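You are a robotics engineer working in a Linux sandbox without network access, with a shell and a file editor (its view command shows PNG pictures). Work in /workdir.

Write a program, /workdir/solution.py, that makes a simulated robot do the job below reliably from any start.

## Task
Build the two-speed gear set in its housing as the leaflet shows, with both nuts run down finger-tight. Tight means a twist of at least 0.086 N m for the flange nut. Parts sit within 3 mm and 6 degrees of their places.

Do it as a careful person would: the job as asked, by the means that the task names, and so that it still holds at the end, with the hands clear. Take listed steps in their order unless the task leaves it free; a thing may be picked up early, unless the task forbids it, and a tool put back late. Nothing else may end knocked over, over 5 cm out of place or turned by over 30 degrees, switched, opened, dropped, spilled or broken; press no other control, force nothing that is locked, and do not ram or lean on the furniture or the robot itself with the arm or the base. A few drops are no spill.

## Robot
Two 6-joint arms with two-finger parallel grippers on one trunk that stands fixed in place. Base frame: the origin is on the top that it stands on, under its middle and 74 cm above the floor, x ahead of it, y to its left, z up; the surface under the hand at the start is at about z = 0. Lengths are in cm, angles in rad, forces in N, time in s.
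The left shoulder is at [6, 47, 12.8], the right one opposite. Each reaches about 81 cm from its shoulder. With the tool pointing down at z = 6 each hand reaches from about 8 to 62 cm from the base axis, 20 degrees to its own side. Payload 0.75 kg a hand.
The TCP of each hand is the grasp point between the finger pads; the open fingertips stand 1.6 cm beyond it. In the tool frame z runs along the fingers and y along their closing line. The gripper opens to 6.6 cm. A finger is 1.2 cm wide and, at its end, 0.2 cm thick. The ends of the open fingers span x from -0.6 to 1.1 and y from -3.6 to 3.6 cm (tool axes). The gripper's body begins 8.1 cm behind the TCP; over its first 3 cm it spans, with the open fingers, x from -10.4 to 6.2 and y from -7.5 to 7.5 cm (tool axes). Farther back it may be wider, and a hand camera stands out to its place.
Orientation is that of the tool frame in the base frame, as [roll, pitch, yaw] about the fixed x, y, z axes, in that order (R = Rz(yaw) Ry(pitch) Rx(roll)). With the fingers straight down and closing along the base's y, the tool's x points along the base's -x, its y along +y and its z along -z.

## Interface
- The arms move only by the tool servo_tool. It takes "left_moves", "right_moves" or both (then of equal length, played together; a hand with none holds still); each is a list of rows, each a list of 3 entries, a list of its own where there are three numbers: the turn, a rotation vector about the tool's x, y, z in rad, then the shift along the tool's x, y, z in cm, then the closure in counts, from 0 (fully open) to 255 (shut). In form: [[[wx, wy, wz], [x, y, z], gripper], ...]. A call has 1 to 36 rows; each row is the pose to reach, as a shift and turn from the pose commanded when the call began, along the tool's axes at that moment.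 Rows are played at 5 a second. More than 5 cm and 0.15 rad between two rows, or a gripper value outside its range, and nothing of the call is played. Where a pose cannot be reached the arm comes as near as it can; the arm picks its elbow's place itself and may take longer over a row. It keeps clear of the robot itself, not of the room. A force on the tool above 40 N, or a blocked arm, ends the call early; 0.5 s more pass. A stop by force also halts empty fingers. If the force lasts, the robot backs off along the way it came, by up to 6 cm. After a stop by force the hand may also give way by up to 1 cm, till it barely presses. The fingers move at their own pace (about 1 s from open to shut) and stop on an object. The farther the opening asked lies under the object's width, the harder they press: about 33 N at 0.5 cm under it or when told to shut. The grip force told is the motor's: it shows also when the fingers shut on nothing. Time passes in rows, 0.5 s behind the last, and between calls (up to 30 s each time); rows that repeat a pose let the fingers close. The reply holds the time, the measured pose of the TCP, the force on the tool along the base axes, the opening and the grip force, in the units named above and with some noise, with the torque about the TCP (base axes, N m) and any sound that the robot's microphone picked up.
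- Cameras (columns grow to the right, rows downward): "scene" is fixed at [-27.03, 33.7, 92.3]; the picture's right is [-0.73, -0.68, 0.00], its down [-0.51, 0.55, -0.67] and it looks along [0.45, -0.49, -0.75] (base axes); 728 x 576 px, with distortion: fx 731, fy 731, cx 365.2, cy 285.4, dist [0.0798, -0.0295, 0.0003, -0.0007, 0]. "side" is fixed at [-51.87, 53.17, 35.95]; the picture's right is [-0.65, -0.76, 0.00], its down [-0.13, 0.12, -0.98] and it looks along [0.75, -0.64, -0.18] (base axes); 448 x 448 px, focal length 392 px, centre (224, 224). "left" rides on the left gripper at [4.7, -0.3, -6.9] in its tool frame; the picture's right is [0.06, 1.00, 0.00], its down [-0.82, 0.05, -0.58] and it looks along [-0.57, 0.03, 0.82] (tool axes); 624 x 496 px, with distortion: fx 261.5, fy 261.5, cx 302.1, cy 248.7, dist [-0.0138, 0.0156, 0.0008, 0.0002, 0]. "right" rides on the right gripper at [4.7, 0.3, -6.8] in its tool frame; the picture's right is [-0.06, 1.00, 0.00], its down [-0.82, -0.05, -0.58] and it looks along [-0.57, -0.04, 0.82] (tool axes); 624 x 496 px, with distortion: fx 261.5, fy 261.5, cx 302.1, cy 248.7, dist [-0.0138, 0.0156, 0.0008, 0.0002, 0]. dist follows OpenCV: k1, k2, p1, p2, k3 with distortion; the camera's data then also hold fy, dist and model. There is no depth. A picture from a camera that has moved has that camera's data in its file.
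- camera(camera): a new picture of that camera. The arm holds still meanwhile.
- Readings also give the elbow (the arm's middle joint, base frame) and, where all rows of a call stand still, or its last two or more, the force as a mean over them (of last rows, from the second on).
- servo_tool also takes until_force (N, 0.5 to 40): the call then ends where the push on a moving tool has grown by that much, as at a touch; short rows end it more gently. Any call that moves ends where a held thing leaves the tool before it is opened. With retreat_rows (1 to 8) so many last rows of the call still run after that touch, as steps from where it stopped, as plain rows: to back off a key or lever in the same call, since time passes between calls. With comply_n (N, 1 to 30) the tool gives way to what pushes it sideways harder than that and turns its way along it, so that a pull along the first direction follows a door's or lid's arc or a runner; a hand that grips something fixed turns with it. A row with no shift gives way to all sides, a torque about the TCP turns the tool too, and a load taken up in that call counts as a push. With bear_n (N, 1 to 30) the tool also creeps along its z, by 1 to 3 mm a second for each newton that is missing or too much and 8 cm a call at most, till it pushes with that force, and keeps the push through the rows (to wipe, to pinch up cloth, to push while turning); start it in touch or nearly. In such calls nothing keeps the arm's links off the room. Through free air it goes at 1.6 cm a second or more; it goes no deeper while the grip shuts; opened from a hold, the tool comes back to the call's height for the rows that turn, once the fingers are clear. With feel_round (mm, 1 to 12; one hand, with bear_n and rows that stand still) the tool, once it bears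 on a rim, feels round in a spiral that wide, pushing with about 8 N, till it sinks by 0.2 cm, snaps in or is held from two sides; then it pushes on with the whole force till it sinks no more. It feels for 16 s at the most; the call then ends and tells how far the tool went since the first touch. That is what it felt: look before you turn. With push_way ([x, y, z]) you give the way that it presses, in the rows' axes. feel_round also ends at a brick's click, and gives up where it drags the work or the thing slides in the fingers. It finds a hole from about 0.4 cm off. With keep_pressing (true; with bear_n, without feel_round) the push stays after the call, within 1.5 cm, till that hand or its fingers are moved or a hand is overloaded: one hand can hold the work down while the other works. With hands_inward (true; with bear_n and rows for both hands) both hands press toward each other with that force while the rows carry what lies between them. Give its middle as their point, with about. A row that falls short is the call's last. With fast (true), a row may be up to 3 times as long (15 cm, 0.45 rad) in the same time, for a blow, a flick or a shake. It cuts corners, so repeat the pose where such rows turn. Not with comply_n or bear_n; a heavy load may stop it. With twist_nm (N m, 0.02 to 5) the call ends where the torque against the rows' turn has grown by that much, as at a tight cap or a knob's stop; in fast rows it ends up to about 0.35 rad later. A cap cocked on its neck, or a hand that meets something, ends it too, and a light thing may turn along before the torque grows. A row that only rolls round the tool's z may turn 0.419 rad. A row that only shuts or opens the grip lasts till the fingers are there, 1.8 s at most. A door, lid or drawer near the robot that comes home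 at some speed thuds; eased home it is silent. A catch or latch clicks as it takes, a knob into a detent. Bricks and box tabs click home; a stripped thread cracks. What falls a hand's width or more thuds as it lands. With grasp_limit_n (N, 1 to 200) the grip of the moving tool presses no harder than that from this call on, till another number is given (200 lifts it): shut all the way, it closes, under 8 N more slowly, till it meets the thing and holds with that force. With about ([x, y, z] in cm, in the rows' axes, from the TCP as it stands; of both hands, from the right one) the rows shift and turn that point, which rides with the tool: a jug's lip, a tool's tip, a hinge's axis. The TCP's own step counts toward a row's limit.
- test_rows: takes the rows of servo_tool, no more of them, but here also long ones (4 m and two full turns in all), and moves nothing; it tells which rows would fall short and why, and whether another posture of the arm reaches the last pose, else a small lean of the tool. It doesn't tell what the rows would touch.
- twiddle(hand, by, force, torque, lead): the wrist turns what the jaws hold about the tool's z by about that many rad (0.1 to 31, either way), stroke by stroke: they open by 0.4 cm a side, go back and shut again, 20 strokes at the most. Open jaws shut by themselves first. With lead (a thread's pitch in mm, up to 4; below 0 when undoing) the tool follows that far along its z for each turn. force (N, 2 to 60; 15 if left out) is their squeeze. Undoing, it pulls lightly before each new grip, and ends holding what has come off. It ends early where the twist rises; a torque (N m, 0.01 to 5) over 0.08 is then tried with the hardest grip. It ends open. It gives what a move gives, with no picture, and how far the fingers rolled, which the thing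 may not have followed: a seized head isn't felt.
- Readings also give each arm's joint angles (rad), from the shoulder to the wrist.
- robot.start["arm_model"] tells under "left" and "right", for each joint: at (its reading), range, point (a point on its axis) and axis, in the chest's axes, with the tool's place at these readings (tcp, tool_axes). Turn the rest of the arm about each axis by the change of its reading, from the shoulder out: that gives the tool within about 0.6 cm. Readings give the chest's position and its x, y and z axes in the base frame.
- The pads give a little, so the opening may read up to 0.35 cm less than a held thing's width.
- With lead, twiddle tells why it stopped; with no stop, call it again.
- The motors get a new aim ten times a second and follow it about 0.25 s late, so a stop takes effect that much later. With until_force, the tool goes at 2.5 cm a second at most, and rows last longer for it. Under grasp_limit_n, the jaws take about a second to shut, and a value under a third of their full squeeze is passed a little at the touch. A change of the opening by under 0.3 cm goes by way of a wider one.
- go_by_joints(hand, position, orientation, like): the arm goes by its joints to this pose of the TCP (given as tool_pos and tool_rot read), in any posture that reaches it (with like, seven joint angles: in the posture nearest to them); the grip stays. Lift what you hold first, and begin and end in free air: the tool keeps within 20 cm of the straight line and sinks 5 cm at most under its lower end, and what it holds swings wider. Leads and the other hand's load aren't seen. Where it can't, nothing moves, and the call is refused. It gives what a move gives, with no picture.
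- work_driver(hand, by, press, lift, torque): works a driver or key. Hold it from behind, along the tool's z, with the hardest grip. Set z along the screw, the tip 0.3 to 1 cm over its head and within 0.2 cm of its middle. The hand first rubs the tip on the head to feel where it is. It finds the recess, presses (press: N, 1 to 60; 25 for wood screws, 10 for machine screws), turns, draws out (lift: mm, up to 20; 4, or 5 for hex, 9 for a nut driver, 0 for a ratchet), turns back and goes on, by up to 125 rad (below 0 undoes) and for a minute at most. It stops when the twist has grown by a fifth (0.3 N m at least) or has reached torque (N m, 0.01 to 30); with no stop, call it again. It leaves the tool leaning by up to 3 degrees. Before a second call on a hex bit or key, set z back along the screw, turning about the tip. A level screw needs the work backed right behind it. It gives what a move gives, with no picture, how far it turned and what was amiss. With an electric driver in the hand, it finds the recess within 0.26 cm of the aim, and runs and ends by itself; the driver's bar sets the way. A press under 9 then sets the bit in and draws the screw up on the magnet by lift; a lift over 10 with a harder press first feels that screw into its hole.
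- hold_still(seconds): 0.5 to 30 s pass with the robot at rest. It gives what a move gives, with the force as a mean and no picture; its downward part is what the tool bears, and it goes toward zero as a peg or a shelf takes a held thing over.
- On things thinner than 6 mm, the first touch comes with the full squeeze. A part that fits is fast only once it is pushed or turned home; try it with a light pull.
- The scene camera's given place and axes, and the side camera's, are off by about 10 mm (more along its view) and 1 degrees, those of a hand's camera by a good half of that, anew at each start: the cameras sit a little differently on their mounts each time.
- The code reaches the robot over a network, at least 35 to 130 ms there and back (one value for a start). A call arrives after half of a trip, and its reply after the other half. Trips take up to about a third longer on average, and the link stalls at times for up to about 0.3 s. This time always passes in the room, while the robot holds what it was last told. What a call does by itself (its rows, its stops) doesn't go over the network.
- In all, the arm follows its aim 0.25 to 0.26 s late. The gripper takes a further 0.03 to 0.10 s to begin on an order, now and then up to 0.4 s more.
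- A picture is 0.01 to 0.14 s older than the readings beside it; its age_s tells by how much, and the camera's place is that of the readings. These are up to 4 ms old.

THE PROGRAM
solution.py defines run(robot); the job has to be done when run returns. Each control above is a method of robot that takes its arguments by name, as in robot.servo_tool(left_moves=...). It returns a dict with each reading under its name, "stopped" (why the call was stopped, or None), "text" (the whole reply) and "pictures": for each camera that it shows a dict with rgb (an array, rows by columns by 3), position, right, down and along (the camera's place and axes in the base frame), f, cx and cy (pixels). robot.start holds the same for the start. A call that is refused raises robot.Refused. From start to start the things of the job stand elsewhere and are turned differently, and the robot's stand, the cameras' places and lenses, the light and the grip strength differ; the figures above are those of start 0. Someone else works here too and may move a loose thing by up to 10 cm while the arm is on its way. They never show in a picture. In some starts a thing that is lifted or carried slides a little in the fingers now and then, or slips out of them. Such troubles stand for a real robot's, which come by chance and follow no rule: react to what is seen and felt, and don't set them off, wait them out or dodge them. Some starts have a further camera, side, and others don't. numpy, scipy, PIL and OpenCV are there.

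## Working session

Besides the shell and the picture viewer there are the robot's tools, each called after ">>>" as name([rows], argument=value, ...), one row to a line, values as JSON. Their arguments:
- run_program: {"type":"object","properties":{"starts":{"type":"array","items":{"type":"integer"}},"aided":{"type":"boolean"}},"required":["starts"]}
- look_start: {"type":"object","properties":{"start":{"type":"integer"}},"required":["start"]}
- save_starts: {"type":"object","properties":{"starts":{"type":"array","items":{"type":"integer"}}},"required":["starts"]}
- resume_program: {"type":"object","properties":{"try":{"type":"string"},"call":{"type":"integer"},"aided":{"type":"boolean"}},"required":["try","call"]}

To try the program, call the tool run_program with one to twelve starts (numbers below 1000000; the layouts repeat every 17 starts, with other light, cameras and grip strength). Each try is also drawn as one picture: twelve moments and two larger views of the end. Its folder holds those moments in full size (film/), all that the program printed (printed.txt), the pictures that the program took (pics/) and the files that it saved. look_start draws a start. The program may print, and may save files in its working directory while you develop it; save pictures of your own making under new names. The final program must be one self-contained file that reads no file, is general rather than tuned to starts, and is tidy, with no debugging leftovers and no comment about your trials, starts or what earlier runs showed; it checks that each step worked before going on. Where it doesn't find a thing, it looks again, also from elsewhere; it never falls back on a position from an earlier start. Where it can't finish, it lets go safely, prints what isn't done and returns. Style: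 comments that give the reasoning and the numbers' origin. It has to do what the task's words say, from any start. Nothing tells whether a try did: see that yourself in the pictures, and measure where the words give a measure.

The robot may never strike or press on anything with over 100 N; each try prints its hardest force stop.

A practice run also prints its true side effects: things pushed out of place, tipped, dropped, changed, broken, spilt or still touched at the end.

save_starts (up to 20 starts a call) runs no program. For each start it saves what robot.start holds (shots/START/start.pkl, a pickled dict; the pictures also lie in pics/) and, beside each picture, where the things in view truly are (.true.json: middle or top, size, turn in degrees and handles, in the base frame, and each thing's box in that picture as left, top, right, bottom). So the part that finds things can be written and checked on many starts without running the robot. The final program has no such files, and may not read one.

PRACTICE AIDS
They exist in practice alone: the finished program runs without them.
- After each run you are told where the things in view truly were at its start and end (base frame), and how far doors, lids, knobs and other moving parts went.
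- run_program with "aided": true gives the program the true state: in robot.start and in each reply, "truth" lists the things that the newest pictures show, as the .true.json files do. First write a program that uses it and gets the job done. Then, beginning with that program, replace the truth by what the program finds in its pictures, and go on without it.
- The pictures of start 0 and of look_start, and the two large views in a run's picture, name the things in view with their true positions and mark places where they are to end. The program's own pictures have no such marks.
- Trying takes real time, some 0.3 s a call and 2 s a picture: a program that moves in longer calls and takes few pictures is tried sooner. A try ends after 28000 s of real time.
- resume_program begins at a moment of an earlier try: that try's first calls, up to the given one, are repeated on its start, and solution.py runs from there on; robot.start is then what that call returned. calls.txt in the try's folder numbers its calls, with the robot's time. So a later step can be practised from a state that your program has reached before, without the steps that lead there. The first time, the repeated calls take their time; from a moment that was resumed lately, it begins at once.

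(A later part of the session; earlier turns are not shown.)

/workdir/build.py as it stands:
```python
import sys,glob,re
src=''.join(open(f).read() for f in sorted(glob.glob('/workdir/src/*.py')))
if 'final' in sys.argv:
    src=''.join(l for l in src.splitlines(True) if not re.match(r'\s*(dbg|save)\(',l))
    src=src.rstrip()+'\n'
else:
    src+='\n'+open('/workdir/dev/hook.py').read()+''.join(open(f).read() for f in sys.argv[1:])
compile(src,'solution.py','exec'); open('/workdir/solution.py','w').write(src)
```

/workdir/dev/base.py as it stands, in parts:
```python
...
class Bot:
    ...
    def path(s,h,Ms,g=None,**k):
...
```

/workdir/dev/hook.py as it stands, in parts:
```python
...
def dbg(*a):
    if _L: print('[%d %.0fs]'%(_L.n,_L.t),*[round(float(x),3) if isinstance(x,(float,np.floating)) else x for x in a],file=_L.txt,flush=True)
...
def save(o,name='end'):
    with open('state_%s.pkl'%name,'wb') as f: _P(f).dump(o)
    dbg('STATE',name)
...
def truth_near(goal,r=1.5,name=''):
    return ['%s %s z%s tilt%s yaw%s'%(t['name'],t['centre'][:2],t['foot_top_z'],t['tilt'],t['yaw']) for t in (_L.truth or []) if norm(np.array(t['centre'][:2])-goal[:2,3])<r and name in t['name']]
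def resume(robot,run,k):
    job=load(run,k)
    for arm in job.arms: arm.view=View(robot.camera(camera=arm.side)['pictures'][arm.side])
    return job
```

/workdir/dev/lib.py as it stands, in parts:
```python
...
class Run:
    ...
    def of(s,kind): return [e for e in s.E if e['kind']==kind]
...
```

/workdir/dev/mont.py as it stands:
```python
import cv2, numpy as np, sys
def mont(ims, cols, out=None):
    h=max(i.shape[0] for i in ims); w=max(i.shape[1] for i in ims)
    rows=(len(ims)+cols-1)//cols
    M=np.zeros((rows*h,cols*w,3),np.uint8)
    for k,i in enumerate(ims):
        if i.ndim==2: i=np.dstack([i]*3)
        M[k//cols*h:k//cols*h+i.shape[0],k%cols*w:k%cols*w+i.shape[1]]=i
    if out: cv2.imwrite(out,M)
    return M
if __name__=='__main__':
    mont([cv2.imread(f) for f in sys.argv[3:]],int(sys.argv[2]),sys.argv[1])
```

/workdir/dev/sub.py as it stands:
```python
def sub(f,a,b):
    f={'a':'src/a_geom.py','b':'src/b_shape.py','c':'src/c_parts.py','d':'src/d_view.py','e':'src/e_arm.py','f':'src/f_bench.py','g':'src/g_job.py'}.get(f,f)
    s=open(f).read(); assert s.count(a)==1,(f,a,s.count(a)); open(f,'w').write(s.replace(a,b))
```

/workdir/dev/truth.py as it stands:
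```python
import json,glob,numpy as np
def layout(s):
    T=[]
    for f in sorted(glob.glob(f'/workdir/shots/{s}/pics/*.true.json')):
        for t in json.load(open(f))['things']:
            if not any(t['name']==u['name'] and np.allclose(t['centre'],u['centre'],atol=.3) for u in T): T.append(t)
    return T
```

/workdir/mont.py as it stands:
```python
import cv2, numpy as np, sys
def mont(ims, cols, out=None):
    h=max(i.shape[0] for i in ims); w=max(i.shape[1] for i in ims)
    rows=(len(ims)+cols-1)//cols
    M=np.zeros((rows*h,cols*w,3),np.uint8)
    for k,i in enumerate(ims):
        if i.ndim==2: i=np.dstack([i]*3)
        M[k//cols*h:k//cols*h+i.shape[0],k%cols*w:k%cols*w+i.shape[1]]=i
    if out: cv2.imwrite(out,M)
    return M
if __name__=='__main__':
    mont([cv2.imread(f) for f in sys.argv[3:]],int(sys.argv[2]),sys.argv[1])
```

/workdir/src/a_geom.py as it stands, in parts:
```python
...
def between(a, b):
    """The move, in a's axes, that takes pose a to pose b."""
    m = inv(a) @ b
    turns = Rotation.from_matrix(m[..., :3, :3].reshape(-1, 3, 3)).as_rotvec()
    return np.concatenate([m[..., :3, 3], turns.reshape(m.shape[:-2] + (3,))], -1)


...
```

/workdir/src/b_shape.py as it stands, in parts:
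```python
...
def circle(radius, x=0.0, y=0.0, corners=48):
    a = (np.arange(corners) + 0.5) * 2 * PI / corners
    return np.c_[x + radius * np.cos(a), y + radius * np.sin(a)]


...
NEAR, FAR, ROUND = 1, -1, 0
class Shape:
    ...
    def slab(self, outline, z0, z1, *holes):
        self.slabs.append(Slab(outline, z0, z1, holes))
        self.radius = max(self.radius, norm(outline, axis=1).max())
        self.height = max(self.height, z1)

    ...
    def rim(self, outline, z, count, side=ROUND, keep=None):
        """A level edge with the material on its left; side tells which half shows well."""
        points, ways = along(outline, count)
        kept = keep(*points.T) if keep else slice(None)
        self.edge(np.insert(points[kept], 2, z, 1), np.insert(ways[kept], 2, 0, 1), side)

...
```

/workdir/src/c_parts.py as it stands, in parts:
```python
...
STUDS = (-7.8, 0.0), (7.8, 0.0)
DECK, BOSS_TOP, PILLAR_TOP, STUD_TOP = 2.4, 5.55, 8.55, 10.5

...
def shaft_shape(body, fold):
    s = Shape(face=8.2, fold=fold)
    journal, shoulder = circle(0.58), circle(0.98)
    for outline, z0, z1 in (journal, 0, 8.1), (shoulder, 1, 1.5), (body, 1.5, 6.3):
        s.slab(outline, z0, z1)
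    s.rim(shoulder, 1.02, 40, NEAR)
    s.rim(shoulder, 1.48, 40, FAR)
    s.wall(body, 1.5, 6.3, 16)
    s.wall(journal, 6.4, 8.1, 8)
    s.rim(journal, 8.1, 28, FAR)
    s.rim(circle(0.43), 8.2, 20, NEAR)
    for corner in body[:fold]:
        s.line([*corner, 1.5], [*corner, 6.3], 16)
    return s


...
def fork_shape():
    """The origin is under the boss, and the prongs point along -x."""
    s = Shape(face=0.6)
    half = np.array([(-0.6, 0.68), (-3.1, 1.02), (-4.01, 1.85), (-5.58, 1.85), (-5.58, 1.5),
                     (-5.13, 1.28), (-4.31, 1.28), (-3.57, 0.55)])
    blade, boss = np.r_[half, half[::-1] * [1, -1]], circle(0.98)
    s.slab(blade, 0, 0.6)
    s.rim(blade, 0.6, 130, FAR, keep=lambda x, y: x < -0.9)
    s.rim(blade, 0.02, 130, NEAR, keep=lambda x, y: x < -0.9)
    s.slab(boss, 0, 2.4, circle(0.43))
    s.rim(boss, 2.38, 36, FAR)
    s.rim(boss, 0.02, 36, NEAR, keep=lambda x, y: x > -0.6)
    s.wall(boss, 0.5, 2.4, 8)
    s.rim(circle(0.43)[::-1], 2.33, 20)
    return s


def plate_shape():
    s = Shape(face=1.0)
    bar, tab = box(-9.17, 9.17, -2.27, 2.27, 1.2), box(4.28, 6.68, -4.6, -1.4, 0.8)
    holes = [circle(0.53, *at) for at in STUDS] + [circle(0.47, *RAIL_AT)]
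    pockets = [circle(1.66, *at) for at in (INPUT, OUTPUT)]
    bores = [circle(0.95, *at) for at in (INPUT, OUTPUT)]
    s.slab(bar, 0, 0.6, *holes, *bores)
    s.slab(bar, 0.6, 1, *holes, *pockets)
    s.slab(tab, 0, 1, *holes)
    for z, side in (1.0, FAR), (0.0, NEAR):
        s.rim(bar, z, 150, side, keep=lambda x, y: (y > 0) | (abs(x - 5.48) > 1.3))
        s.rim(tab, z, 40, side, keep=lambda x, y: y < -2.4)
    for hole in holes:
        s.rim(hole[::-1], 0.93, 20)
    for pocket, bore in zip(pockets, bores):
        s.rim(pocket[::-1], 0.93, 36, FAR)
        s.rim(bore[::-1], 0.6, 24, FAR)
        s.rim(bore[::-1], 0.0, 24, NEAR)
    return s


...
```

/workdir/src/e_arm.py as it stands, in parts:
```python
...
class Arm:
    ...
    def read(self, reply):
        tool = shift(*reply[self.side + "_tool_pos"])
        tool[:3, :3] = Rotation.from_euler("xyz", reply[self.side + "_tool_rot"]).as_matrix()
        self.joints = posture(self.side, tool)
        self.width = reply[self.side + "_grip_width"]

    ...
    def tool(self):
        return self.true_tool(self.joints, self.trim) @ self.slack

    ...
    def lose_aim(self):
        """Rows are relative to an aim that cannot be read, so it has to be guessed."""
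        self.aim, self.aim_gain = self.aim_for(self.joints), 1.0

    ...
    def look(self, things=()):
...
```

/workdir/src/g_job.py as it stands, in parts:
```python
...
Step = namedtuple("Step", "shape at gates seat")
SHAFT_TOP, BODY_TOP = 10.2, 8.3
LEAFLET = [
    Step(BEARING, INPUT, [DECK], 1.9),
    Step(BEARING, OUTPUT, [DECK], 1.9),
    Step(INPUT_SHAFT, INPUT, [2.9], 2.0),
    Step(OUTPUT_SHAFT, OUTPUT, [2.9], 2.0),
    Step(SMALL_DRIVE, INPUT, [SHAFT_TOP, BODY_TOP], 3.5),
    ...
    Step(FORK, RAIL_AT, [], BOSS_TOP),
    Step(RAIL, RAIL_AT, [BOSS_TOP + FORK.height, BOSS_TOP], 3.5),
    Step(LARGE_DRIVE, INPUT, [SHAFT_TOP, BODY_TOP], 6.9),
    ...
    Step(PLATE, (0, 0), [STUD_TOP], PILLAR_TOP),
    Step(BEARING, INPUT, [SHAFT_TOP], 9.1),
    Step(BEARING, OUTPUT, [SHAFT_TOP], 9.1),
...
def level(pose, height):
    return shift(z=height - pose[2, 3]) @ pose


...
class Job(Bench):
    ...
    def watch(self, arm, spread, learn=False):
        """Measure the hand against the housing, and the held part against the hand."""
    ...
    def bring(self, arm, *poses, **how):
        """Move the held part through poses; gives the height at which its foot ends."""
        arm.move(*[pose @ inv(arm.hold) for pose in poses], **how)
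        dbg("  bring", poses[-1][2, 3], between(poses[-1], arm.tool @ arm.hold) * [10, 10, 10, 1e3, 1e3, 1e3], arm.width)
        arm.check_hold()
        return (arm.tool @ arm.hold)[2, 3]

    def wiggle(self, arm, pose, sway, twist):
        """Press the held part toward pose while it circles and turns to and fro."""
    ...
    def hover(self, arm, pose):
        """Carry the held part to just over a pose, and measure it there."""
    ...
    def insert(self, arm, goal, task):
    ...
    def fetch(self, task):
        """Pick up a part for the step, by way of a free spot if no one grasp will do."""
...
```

```bash
cd /workdir && ./lg 021_start0 | awk '/STEP input/{p=1} p' | cut -c1-150 | head -75
```

```text
[91 161s] STEP input shaft left 1.317 pitch 0.3 place -75.011
[91 161s] fly right [28.0 -43.2 18.0] room 1.905 z 13.7 2
[92 165s] fly left [41.5 17.1 14.0] room 3.088 z 18.075 2
[94 167s] examine [(0.49, 164, ([-0.01, 0.02, -0.01, 0.01, 0.01, -0. ]))]
[96 170s] examine [(0.53, 163, ([ 0. , 0.04, -0.01, 0.01, 0. , 0. ]))]
[96 170s] grasp off [-1.6 0.3 0.8 0.3 17.5 -4.2]
[97 171s] gripped 1.08 [0.3 -0.2 -0.3 14.4 10.1 4.0]
[98 173s] fly left [31.4 -7.3 12.7] room 1.478 z 20.307 2
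[100 177s] sight 0.894 226 [-0.2 0.3 0.2 0.0 -1.8 -0.9]
[100 177s] held 0.802 121 [0.5 -0.1 0.8 -11.1 -12.4 -377.3] 1.08
[101 181s] bring 3.25 [-0.4 0.0 0.4 1.2 2.6 5.0] 1.08
[102 181s] sight 0.889 279 [0.0 -0.0 0.1 0.1 0.1 -0.1]
[102 181s] held 0.885 122 [-0.1 -0.1 0.0 -2.3 0.9 -13.1] 1.08
[103 184s] bring 2.05 [-0.2 0.2 -0.2 2.7 3.3 3.4] 1.08
[104 184s] sight 0.915 248 [-0.0 -0.1 0.0 -0.2 -0.4 -0.3]
[104 184s] held 0.893 121 [-0.1 0.0 0.0 1.8 -1.1 -38.0] 1.08
[105 185s] bring 1.7 [1.1 -0.7 3.1 -5.2 0.3 -1.8] 1.08
[106 185s] sight 0.896 260 [0.3 0.1 -0.1 0.1 0.5 -0.3]
[106 185s] held 0.855 124 [-0.5 0.6 0.3 5.7 3.8 -9.9] 1.08
[109 189s] sight 0.919 332 [-0.1 -0.1 -0.0 -0.1 0.0 0.1]
[109 189s] seated 0.818 148 [0.1 0.1 -0.7 5.1 5.0 -18.8] -16.085
[109 189s] TRUTH ['input shaft [31.0, -7.9] z[2.0, 10.2] tilt0 yaw-16.0']
[109 189s] STATE 3
[109 189s] STEP output shaft left 2.367 pitch 0.45 place -75.011
[109 189s] fly left [41.5 12.4 14.1] room 3.181 z 15.628 2
[111 193s] examine [(0.81, 101, ([ 0.13, -0.07, 0.02, -0. , -0. , 0. ]))]
[113 195s] examine [(0.75, 101, ([ 0.06, -0.15, 0.02, -0. , -0. , -0. ]))]
[113 195s] grasp off [-1.1 -0.8 0.3 1.8 -7.3 4.0]
[114 196s] gripped 1.08 [0.7 -1.8 0.2 -5.1 -5.3 -4.4]
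[115 198s] fly left [31.4 -11.3 12.6] room 1.843 z 20.224 2
[117 202s] sight 0.963 217 [0.2 -0.3 -0.3 1.5 0.9 -1.5]
[117 202s] held 0.76 75 [1.4 -1.9 2.0 -28.7 -17.6 -0.0] 1.08
[118 204s] bring 3.25 [0.3 0.6 2.2 -2.3 -3.8 4.0] 1.08
[119 204s] sight 0.976 207 [0.4 -0.1 -0.1 1.4 1.3 -1.6]
[119 204s] held 0.8 70 [0.1 0.1 0.0 0.8 -1.1 -0.0] 1.08
[120 207s] bring 2.05 [4.3 -3.7 8.4 -12.2 -19.2 1.1] 1.08
[121 212s] wiggle 2.2 [2.9 -1.3 7.2 -7.0 -14.6 0.8] 1.08
[122 214s] bring 3.25 [-0.5 0.7 -1.5 1.1 0.3 1.6] 1.08
[123 214s] sight 0.971 210 [0.3 -0.1 -0.0 0.8 1.3 -1.4]
[123 214s] held 0.671 73 [-2.1 2.0 -1.3 23.3 23.4 0.1] 1.08
[123 214s] TRUTH ['output shaft [30.9, -11.6] z[2.9, 11.4] tilt6 yaw-41.0'] ['input shaft [31.0, -7.9] z[2.0, 10.2] tilt0 yaw-16.0']
[124 217s] bring 2.05 [4.7 -3.3 6.8 -14.4 -17.6 -0.2] 1.08
[125 222s] wiggle 2.2 [1.3 -0.9 5.9 -5.4 -9.4 0.9] 1.08
[126 224s] bring 3.25 [-0.7 0.4 -1.0 4.6 3.5 0.2] 1.08
[127 224s] sight 0.966 208 [0.2 -0.0 -0.3 0.3 0.9 -0.8]
[127 224s] held 0.592 76 [-1.9 1.8 0.3 25.4 26.9 0.0] 1.08
[127 224s] TRUTH ['output shaft [30.8, -11.7] z[3.1, 11.6] tilt7 yaw-41.0'] ['input shaft [31.0, -7.9] z[2.0, 10.2] tilt0 yaw-16.0']
[128 226s] bring 2.05 [4.4 -2.5 7.3 -11.7 -16.0 -1.8] 1.08
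[129 232s] wiggle 2.2 [0.5 -1.7 6.2 -3.2 -7.0 -0.2] 1.08
[130 233s] bring 3.25 [0.5 0.3 -2.0 -2.8 -2.0 -2.7] 1.08
[131 233s] sight 0.958 192 [0.2 -0.2 -0.1 1.3 1.2 -1.9]
[131 233s] held 0.662 68 [-1.8 0.8 -2.5 8.5 24.4 0.0] 1.08
[131 233s] TRUTH ['output shaft [30.9, -11.6] z[3.0, 11.5] tilt9 yaw-41.0'] ['input shaft [31.0, -7.9] z[2.0, 10.2] tilt0 yaw-16.0']
[132 236s] bring 2.05 [3.6 -2.9 4.6 -10.4 -13.9 3.5] 1.08
[133 241s] wiggle 2.2 [0.7 -0.9 3.6 -4.0 -3.5 -1.3] 1.08
[134 243s] bring 3.25 [0.0 1.2 -1.0 4.1 1.6 4.7] 1.08
[135 243s] sight 0.975 197 [0.2 -0.3 -0.2 1.5 1.1 -1.8]
[135 243s] held 0.6 70 [-0.1 0.3 0.0 2.0 1.9 0.0] 1.08
[135 243s] TRUTH ['output shaft [31.0, -11.6] z[3.4, 11.9] tilt8 yaw-41.0'] ['input shaft [31.0, -7.9] z[2.0, 10.2] tilt0 yaw-16.0']
[136 245s] bring 2.05 [1.8 -2.2 4.8 -8.4 -9.7 -1.6] 1.08
[137 251s] wiggle 2.2 [1.5 -1.6 3.4 -5.9 -5.1 -3.2] 1.08
[138 252s] bring 3.25 [0.1 -0.1 -1.4 3.4 0.9 -4.2] 1.08
[139 252s] sight 0.98 201 [0.2 -0.2 -0.1 1.1 1.0 -1.3]
[139 252s] held 0.597 77 [-0.6 0.5 0.3 6.2 7.3 -0.0] 1.08
[139 252s] TRUTH ['output shaft [30.9, -11.7] z[3.3, 11.9] tilt9 yaw-41.0'] ['input shaft [31.0, -7.9] z[2.0, 10.2] tilt0 yaw-16.0']
[140 255s] bring 2.05 [3.2 -2.3 5.0 -8.3 -12.0 0.8] 1.08
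[141 260s] wiggle 2.2 [0.7 -0.3 3.8 -2.8 -5.0 -2.7] 1.08
[142 262s] bring 3.25 [-0.2 0.2 0.1 0.6 1.9 -0.2] 1.08
[143 262s] sight 0.975 198 [-0.0 -0.3 -0.3 1.6 0.6 -1.4]
[143 262s] held 0.584 77 [-0.2 0.4 0.1 5.0 2.1 0.0] 1.08
[143 262s] TRUTH ['output shaft [30.9, -11.6] z[3.5, 12.0] tilt9 yaw-41.0'] ['input shaft [31.0, -7.9] z[2.0, 10.2] tilt0 yaw-16.0']
[143 262s] TROUBLE the output shaft does not go in
[143 262s] EXC run:1550 > run:1487 > do:1475 > recover:1436 Trouble('still holding')
```

```bash
cd /workdir && C=4 python dev/show.py 021_start0 2.6 235,130,370,420 117 119r 123 143 100 113 115r 123r 2>&1 | tail -1; C=4 python dev/show.py 021_start0 2.6 235,130,370,420 117 119r 123 143 100 113 111 123r; python - <<'E'
import sys; sys.path.insert(0,'dev')
exec(open('dev/lib.py').read())
R=Run('021_start0')
for e in R.of('call'):
    if 111<=e['call']<=123: print(e['call'],[(t['centre'],t['size'],t['tilt'],t['foot_top_z']) for t in e['reply'].get('truth') or [] if 'output' in t['name']])
E
```

```text
IndexError: list index out of range
111 [([41.0, 12.5, 5.0], [2.0, 2.0, 8.2], 0, [0.9, 9.1])]
112 [([41.0, 12.5, 5.0], [2.0, 2.0, 8.2], 0, [0.9, 9.1])]
113 [([41.0, 12.5, 5.0], [2.0, 2.0, 8.2], 0, [0.9, 9.1])]
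114 [([41.1, 12.5, 5.0], [2.0, 2.0, 8.2], 1, [0.9, 9.2])]
115 [([40.9, 12.6, 7.1], [2.0, 2.0, 8.2], 1, [3.0, 11.2])]
116 [([30.7, -11.9, 8.6], [2.0, 2.0, 8.2], 1, [4.5, 12.7])]
117 [([30.7, -11.9, 8.6], [2.0, 2.0, 8.2], 1, [4.5, 12.7])]
118 [([31.0, -11.8, 7.5], [2.0, 2.0, 8.2], 2, [3.3, 11.6])]
119 [([31.0, -11.8, 7.5], [2.0, 2.0, 8.2], 2, [3.3, 11.6])]
120 [([31.0, -12.1, 7.0], [2.0, 2.0, 8.2], 5, [2.7, 11.2])]
121 [([31.0, -11.9, 7.0], [2.0, 2.0, 8.2], 5, [2.8, 11.2])]
122 [([30.9, -11.6, 7.2], [2.0, 2.0, 8.2], 6, [2.9, 11.4])]
123 [([30.9, -11.6, 7.2], [2.0, 2.0, 8.2], 6, [2.9, 11.4])]
```

View /workdir/v/a.png

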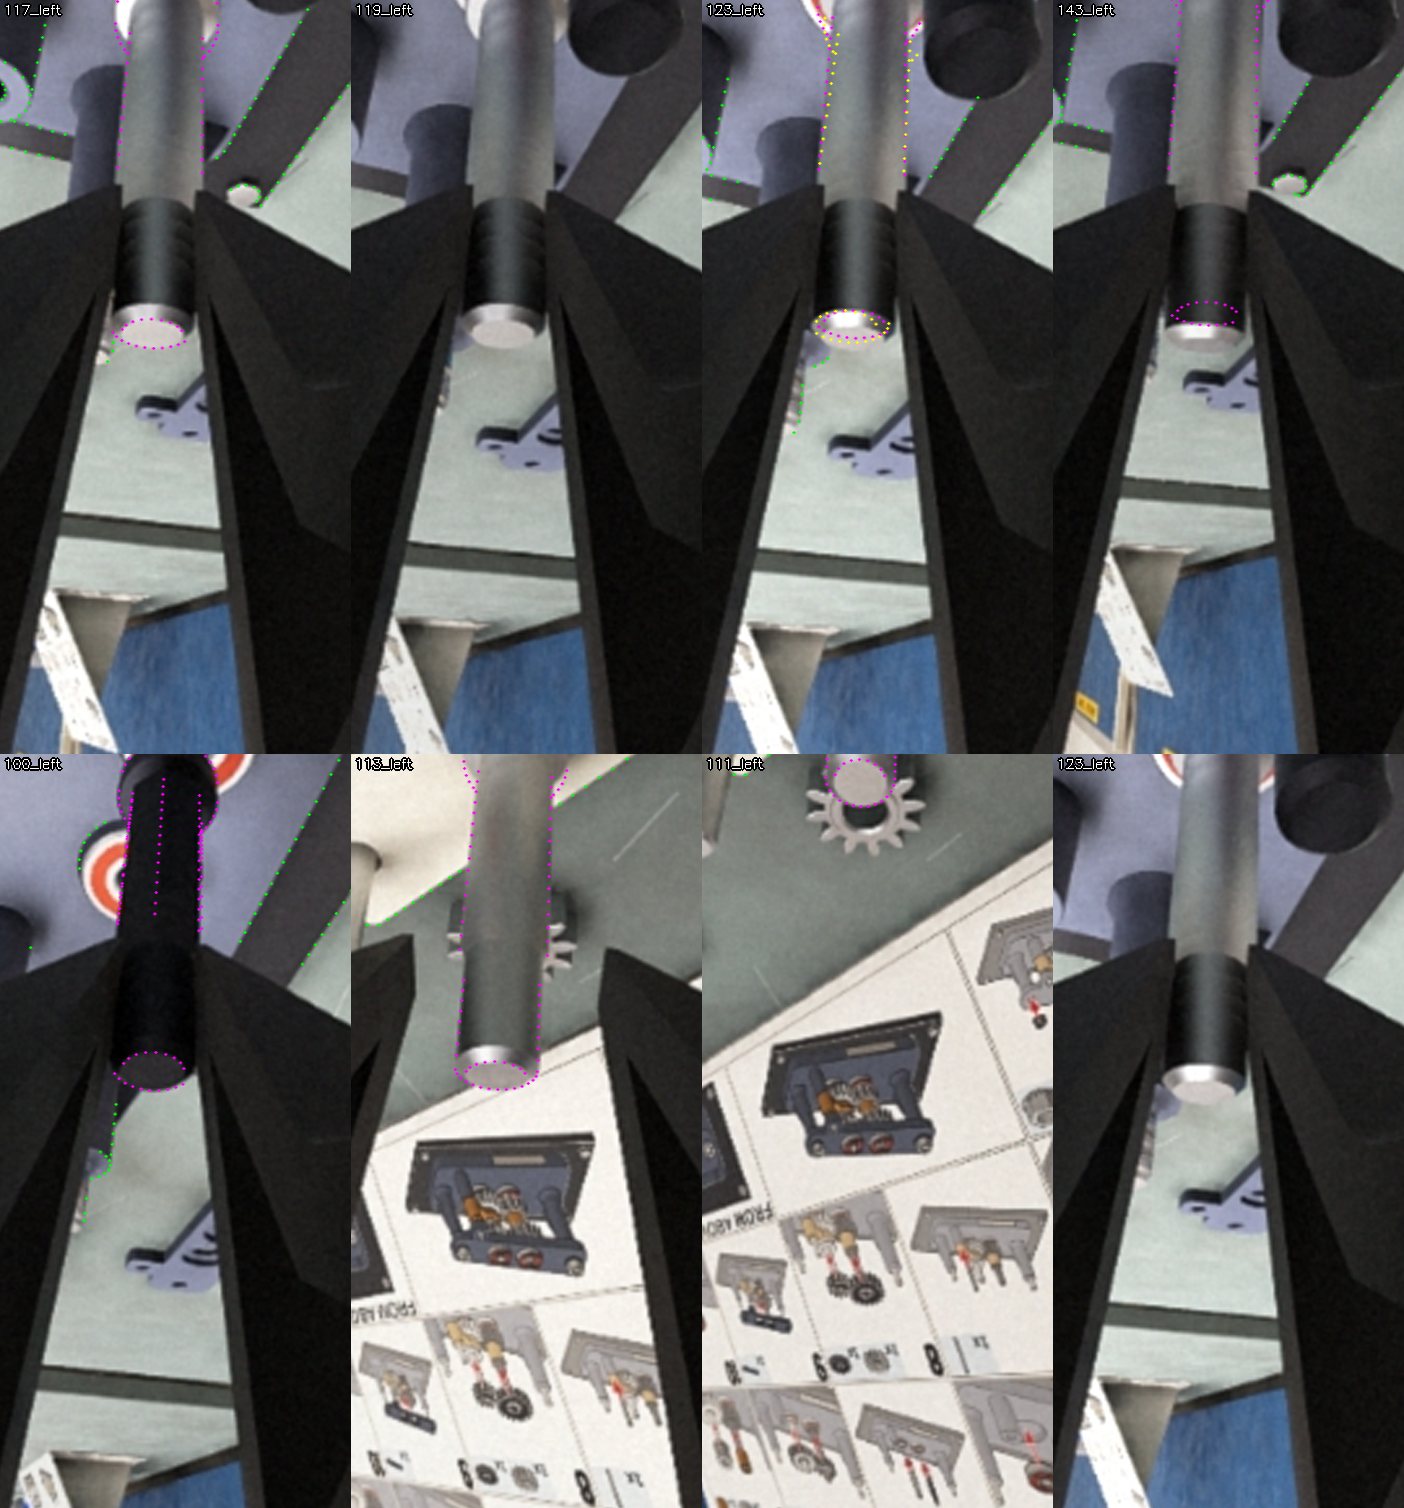

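```bash
cd /workdir && C=4 python dev/show.py 021_start0 4 265,70,350,190 117r 119r 123r 143r 117 119 123 113r && cp v/a.png v/b.png && ./lg 021_start15 | awk '/STEP output/{p=1} /STEP small drive/{p=0} p' | cut -c1-130; ./lg 021_start15 | awk '/STEP shift fork/{p=1} /STEP large drive g/{p=0} p' | grep -E "held|exam"| cut -c1-130
```

```text
[94 166s] STEP output shaft left 0.665 pitch 0.0 place -89.748
[94 166s] fly left [42.5 22.0 13.5] room 1.499 z 13.7 2
[96 169s] examine [(0.83, 101, ([ 0.14, 0.02, 0.01, -0. , 0. , -0. ]))]
[98 172s] examine [(0.72, 101, ([-0.03, -0.03, 0.01, -0.01, 0. , -0. ]))]
[98 172s] grasp off [-0.1 -0.4 2.0 2.0 6.2 1.2]
[99 173s] grasp off [0.7 -0.7 -0.4 1.8 -0.4 1.8]
[100 174s] gripped 1.06 [-1.0 -0.4 0.4 -1.8 0.6 -1.8]
[101 176s] fly left [31.6 -2.2 12.6] room 1.815 z 20.163 2
[103 180s] sight 0.864 198 [0.1 0.8 -0.2 -1.2 -0.3 -0.1]
[103 180s] held 0.727 66 [0.1 -0.2 -0.6 -7.3 -1.5 0.0] 1.06
[104 182s] bring 3.25 [-0.4 0.3 0.6 -2.2 -0.2 0.3] 1.06
[105 182s] sight 0.85 193 [0.2 0.6 -0.1 -0.7 0.4 -0.3]
[105 182s] held 0.701 67 [-0.0 -0.1 0.0 0.3 -0.0 0.0] 1.06
[106 184s] bring 2.05 [1.0 0.5 2.3 0.3 -7.8 0.6] 1.06
[107 184s] sight 0.863 183 [0.2 0.8 0.2 -0.9 0.3 -0.5]
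[107 184s] held 0.788 66 [-0.0 0.1 -0.2 0.9 -0.0 0.0] 1.06
[108 186s] bring 1.7 [0.9 0.4 2.6 -0.4 -7.0 0.8] 1.06
[109 186s] sight 0.829 187 [0.1 0.6 -0.1 -0.6 -0.0 -0.3]
[109 186s] held 0.8 65 [0.5 -0.1 -0.0 -1.0 -6.2 0.0] 1.06
[112 189s] sight 0.834 229 [-0.2 0.7 0.4 -0.5 -0.9 0.2]
[112 189s] seated 0.733 101 [0.9 -0.4 -1.3 -0.4 -10.1 1.2] -59.678
[112 189s] TRUTH ['output shaft [31.0, -2.0] z[2.0, 10.2] tilt0 yaw-73.0']
[112 189s] STATE 4
[195 329s] examine [(0.76, 184, ([-0.08, 0.04, -0.24, 0.01, -0. , 0. ]))]
[197 332s] examine [(0.94, 108, ([-0. , -0.04, 0.28, 0. , -0.01, -0. ]))]
[202 340s] held 0.914 93 [0.1 0.5 0.6 16.2 -5.3 -0.4] 1.91
[204 342s] held 0.936 94 [0.0 -0.0 -0.0 -1.0 -0.5 0.0] 1.91
[206 346s] held 0.928 83 [-0.2 0.0 -0.0 -3.1 4.2 1.9] 1.91
[212 355s] examine [(0.75, 67, ([ 0.01, 0.01, 0. , -0. , -0. , -0. ]))]
[214 358s] examine [(0.67, 67, ([ 0.02, -0. , 0.01, 0. , -0. , 0. ]))]
[219 366s] held 0.68 50 [-0.5 0.3 0.1 3.4 4.7 0.0] 0.64
[221 368s] held 0.755 49 [-0.0 0.0 0.0 -1.7 1.5 0.0] 0.64
[223 371s] held 0.786 42 [0.4 -0.4 0.3 -8.7 -5.3 -0.0] 0.64
[226 375s] held 0.8 10 [0.9 -0.9 0.1 -10.0 -15.5 0.1] 0.64
```

View /workdir/v/b.png

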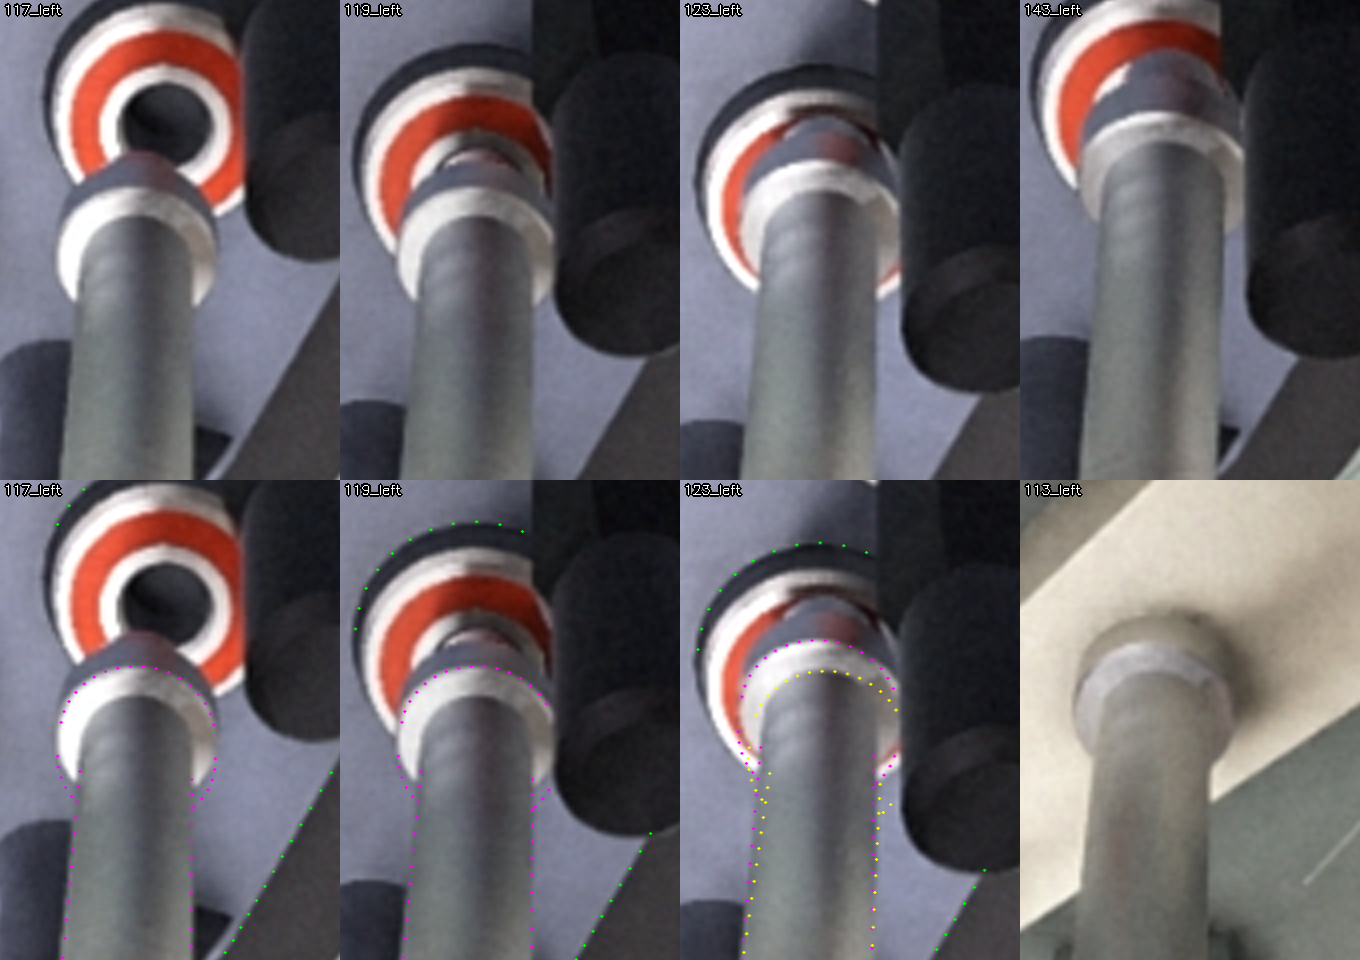

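```bash
cd /workdir && C=3 python dev/show.py 021_start15 2 185,100,420,340 197 202r 209 219r 219 229 283 288 325
```

```text
(no output)
```

View /workdir/v/a.png

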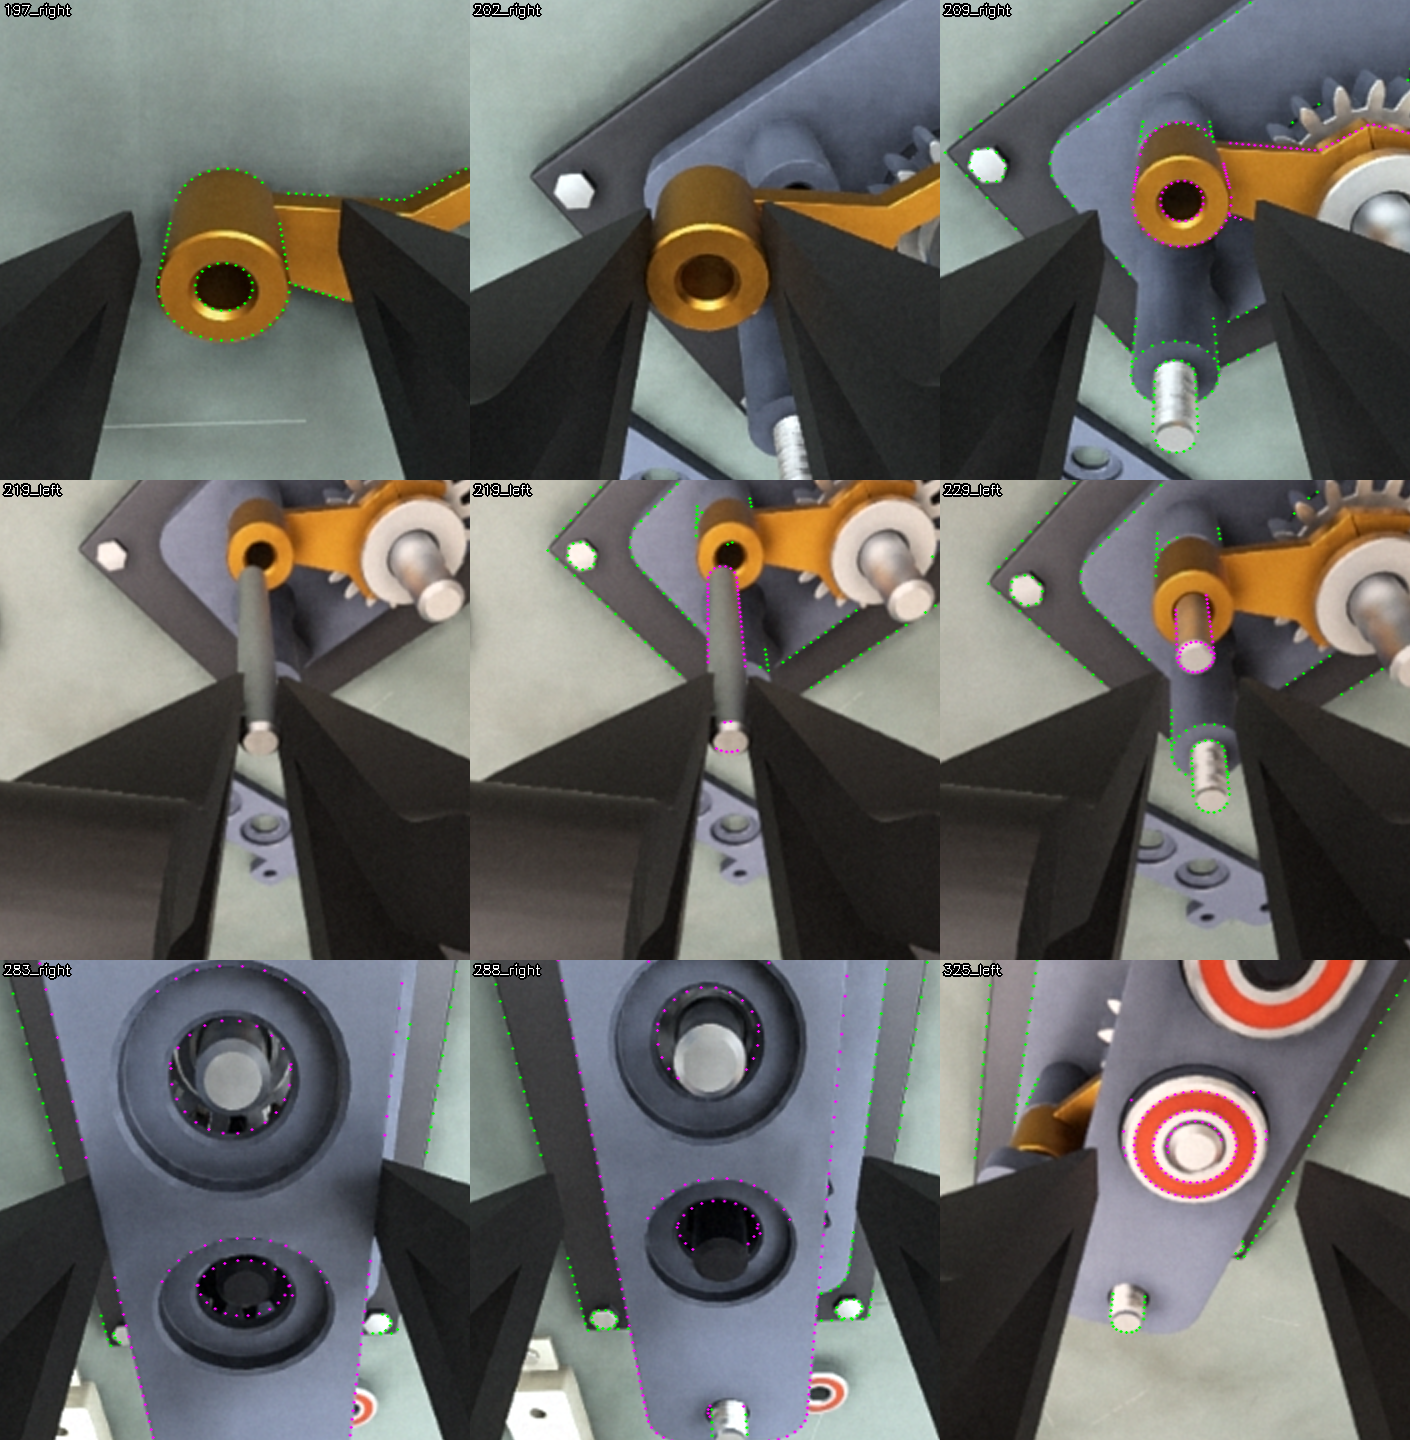

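```bash
cd /workdir && python - <<'E'
exec(open('dev/sub.py').read())
sub('c','''    s.rim(shoulder, 1.02, 40, NEAR)
    s.rim(shoulder, 1.48, 40, FAR)
''','''    s.rim(journal, 0.12, 16, NEAR)
    s.rim(shoulder, 1.02, 24, NEAR)
    s.rim(shoulder, 1.5, 40)
    s.rim(body, 1.5, 24, NEAR)
''')
sub('c','''    s.rim(journal, 8.1, 28, FAR)
    s.rim(circle(0.43), 8.2, 20, NEAR)''','''    s.rim(journal, 8.06, 24)
    s.rim(circle(0.44), 8.2, 16)''')
sub('c','s.rim(blade, 0.6, 130, FAR, keep','s.rim(blade, 0.6, 130, keep')
sub('c','s.rim(boss, 2.38, 36, FAR)','s.rim(boss, 2.38, 36)')
sub('c','''    s.slab(bar, 0, 0.6, *holes, *bores)
    s.slab(bar, 0.6, 1,''','''    s.slab(bar, 0, 0.5, *holes, *bores)
    s.slab(bar, 0.5, 1,''')
sub('c','bores = [circle(0.95,','bores = [circle(0.99,')
sub('c','''        s.rim(pocket[::-1], 0.93, 36, FAR)
        s.rim(bore[::-1], 0.6, 24, FAR)''','''        s.rim(pocket[::-1], 0.95, 36)
        s.rim(bore[::-1], 0.5, 24)''')
sub('c','2.4, 5.55, 8.55, 10.5','2.4, 5.55, 8.53, 10.48')
sub('g','BOSS_TOP], 3.5)','BOSS_TOP], 3.4)')
s=open('src/g_job.py').read().replace('[SHAFT_TOP], 9.1)','[SHAFT_TOP, PLATE_TOP], 9.0)').replace('9.55)','PLATE_TOP)').replace('SHAFT_TOP, BODY_TOP = 10.2, 8.3','SHAFT_TOP, BODY_TOP, PLATE_TOP = 10.2, 8.05, 9.5'); open('src/g_job.py','w').write(s)
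E
cat > x.py <<'E'
def dev_run(robot):
    job=resume(robot,'021_start15',15)
    task=LEAFLET[15]
    move=job.fetch(task); arm,goal=move.arm,move.goal
    job.hover(arm,level(goal,STUD_TOP))
    save(job,'hover'); 
    job.bring(arm,level(goal,STUD_TOP-.4),pace=.4,touching=True)
    dbg(truth_near(goal,3,'nut'))
    job.wiggle(arm,level(goal,STUD_TOP-.4),.15,0)
    job.watch(arm,(.05,.05,.03,.03))
    dbg(truth_near(goal,3,'nut'),'hold',arm.hold[:3,3])
    for by in (6.28,31,31,31):
        r=robot.twiddle(hand=arm.side,by=by,force=15,torque=.15,lead=1.5); arm.read(r); arm.lose_aim()
        dbg(r['text']); dbg(truth_near(goal,3,'nut'),between(goal,arm.tool@arm.hold),arm.joints)
        arm.look()
E
python build.py x.py
```

```text
(no output)
```

>>> resume_program(try="021_start15", call=325, aided=true)

```text
start 15: the program ran to its end; ended at 801 s after 24 calls; force stops 0; side effects: gs nut is still touched; picture: runs/022_start15/film.png
truly, at the start (base frame, cm): ball bearing middle [26.3, 17.7, 0.5], turned -66.0 degrees; ball bearing middle [25.7, 41.5, 0.5], turned 41.0 degrees; ball bearing middle [49.3, 14.7, 0.5], turned -120.0 degrees; ball bearing middle [21.4, 31.6, 0.5], turned -40.0 degrees; input shaft middle [41.0, 27.5, 5.0], turned -25.0 degrees; output shaft middle [41.0, 22.5, 5.0], turned -12.0 degrees; small drive gear middle [28.7, 31.0, 0.7], turned 87.0 degrees; large driven gear middle [12.4, -18.8, 0.7], turned 32.0 degrees; large drive gear middle [21.6, -20.2, 0.7], turned 57.0 degrees; small driven gear middle [6.3, 14.3, 0.7], turned 126.0 degrees; spacer sleeve middle [15.1, -5.5, 1.0], turned -38.0 degrees; grooved shift collar middle [47.9, -4.2, 1.0], turned -163.0 degrees; shift fork middle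 [24.0, -30.2, 1.2], turned -77.0 degrees; shift rail middle [41.0, 17.5, 3.8], turned 92.0 degrees; bearing plate middle [41.8, -19.4, 0.5], turned 10.0 degrees; flange nut middle [50.4, 21.8, 0.5], turned 91.0 degrees
truly, at the end (base frame, cm): ball bearing middle [31.0, -2.1, 9.5], turned -84.0 degrees; ball bearing middle [31.0, 2.1, 2.4], turned 143.0 degrees; ball bearing middle [31.0, 2.1, 9.5], turned -116.0 degrees; ball bearing middle [31.0, -2.1, 2.4], turned -129.0 degrees; input shaft middle [31.0, 2.1, 6.1], turned -12.0 degrees; output shaft middle [31.0, -2.1, 6.1], turned -73.0 degrees; small drive gear middle [31.0, 2.1, 4.2], turned 50.0 degrees; large driven gear middle [31.0, -2.1, 4.2], turned 87.0 degrees; large drive gear middle [31.0, 2.1, 7.6], turned 50.0 degrees; small driven gear middle [31.0, -2.1, 7.6], turned 104.0 degrees; spacer sleeve middle [31.0, 2.0, 5.9], turned -68.0 degrees; grooved shift collar middle [31.0, -2.1, 5.9], turned -130.0 degrees; shift fork middle [29.2, -3.8, 6.7], turned -134.0 degrees; shift rail middle [27.6, -5.5, 6.8], turned 92.0 degrees; bearing plate middle [29.8, -0.1, 9.0], turned -90.0 degrees; flange nut middle [31.0, 7.8, 10.8], turned -77.0 degrees
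calls 24 sim 800.5 real 505 cpu 2
```

```bash
cd /workdir && W=400 ./lg 022 | grep -v -E "^(right|chest|left_elbow|left_joint)"; C=3 python dev/show.py 022 3 225,140,375,300 13 16 18r 20r 22r 24r
```

```text
[2 0s] STEP flange nut left 0.757 pitch 0.0 place -59.748
[2 0s] fly left [51.4 21.1 6.5] room 1.81 z 13.682 2
[4 531s] examine [(0.93, 90, ([ 0.08, 0.03, -0.02, 0. , 0. , 0.01]))]
[6 534s] examine [(0.97, 90, ([-0.04, -0.03, -0.06, 0. , -0. , 0. ]))]
[6 534s] grasp off [1.3 0.4 1.5 2.1 1.7 -5.9]
[7 535s] grasp off [0.6 0.1 -1.1 1.8 2.1 0.3]
[8 536s] gripped 1.61 [0.0 0.6 1.1 2.1 1.8 -0.3]
[9 538s] fly left [31.6 7.8 13.9] room 1.519 z 13.937 2
[11 541s] sight 0.964 169 [0.6 -0.0 -0.1 -0.3 1.4 0.2]
[11 541s] held 0.934 61 [0.2 -0.9 0.3 1.2 -15.2 0.5] 1.61
[12 543s] bring 10.83 [0.3 1.0 1.0 0.8 2.1 -1.3] 1.61
[13 543s] sight 0.943 158 [0.7 0.1 -0.0 -0.6 0.8 -0.4]
[13 543s] held 0.984 61 [-0.0 0.0 -0.0 -1.7 -0.7 1.4] 1.61
[13 543s] STATE hover
[14 545s] bring 10.08 [0.5 0.4 3.9 -2.4 1.1 0.8] 1.61
[14 545s] ['flange nut [31.0, 7.8] z[10.4, 11.4] tilt0 yaw90.0']
[15 550s] wiggle 10.08 [0.6 0.4 3.9 -2.5 -3.8 0.8] 1.61
[16 550s] sight 0.971 140 [0.4 -0.1 0.1 -0.4 1.2 0.4]
[16 550s] held 0.951 61 [0.1 -0.2 0.0 3.9 -10.7 5.8] 1.61
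[16 550s] ['flange nut [31.0, 7.8] z[10.4, 11.4] tilt0 yaw90.0'] hold [-0.0 0.0 1.9]
[17 624s] >> twiddle ['fingers rolled: 2.88', 'strokes: 5']
[17 624s] time_s: 623.6
left_tool_pos: [31.56, 8.28, 11.33]
left_tool_rot: [-3.131, 0.009, -0.911]
left_force: [-0.8, 2.8, 2.5]
left_mean force: [-0.37, 3.87, 2.72]
left_wrist_torque: [0.01, 0.02, 0.02]
left_grip_width: 6.58
left_grip_force: 0.1
fingers rolled: 2.88
strokes: 5
[17 624s] ['flange nut [31.0, 7.8] z[10.3, 11.3] tilt0 yaw-60.0'] [0.5 -0.1 -0.2 -0.0 -0.0 -3.0] [-1.0 0.4 1.4 0.0 1.4 3.1]
[19 689s] >> twiddle ['fingers rolled: 0.035', 'strokes: 2']
[19 689s] time_s: 689.0
left_tool_pos: [31.58, 8.18, 11.34]
left_tool_rot: [-3.123, 0.018, -0.916]
left_force: [2.7, -1.8, 3.5]
left_mean force: [1.7, 0.16, 2.78]
left_wrist_torque: [0.04, 0.03, -0.05]
left_grip_width: 6.55
left_grip_force: 0.1
fingers rolled: 0.035
strokes: 2
[19 689s] ['flange nut [31.0, 7.8] z[10.3, 11.3] tilt0 yaw-61.0'] [0.4 -0.2 -0.1 -0.0 -0.0 -3.0] [-1.0 0.4 1.4 0.0 1.4 3.1]
[21 763s] >> twiddle ['fingers rolled: 0.052', 'strokes: 3']
[21 763s] time_s: 762.9
left_tool_pos: [31.23, 7.74, 11.46]
left_tool_rot: [-3.122, 0.025, -0.925]
left_force: [-0.1, -0.6, 1.2]
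left_mean force: [-0.07, 0.62, 1.82]
left_wrist_torque: [0.0, -0.08, 0.1]
left_grip_width: 6.58
left_grip_force: 0.1
fingers rolled: 0.052
strokes: 3
[21 763s] ['flange nut [31.0, 7.8] z[10.3, 11.3] tilt0 yaw-63.0'] [-0.1 -0.4 -0.0 -0.0 0.0 -3.0] [-1.0 0.4 1.4 0.0 1.4 3.1]
[23 800s] >> twiddle ['fingers rolled: 0.262', 'strokes: 3', 'stopped: the arm has no room for the strokes']
[23 800s] time_s: 800.5
left_tool_pos: [31.28, 7.9, 11.44]
left_tool_rot: [-3.112, 0.035, -0.928]
left_force: [1.8, -1.7, 2.9]
left_wrist_torque: [0.05, 0.19, 0.09]
left_grip_width: 2.0
left_grip_force: 16.1
fingers rolled: 0.262
strokes: 3
stopped: the arm has no room for the strokes
[23 800s] ['flange nut [31.0, 7.8] z[10.3, 11.3] tilt0 yaw-77.0'] [0.1 -0.2 -0.1 0.0 0.0 -3.0] [-1.0 0.4 1.4 0.0 1.4 3.1]
```

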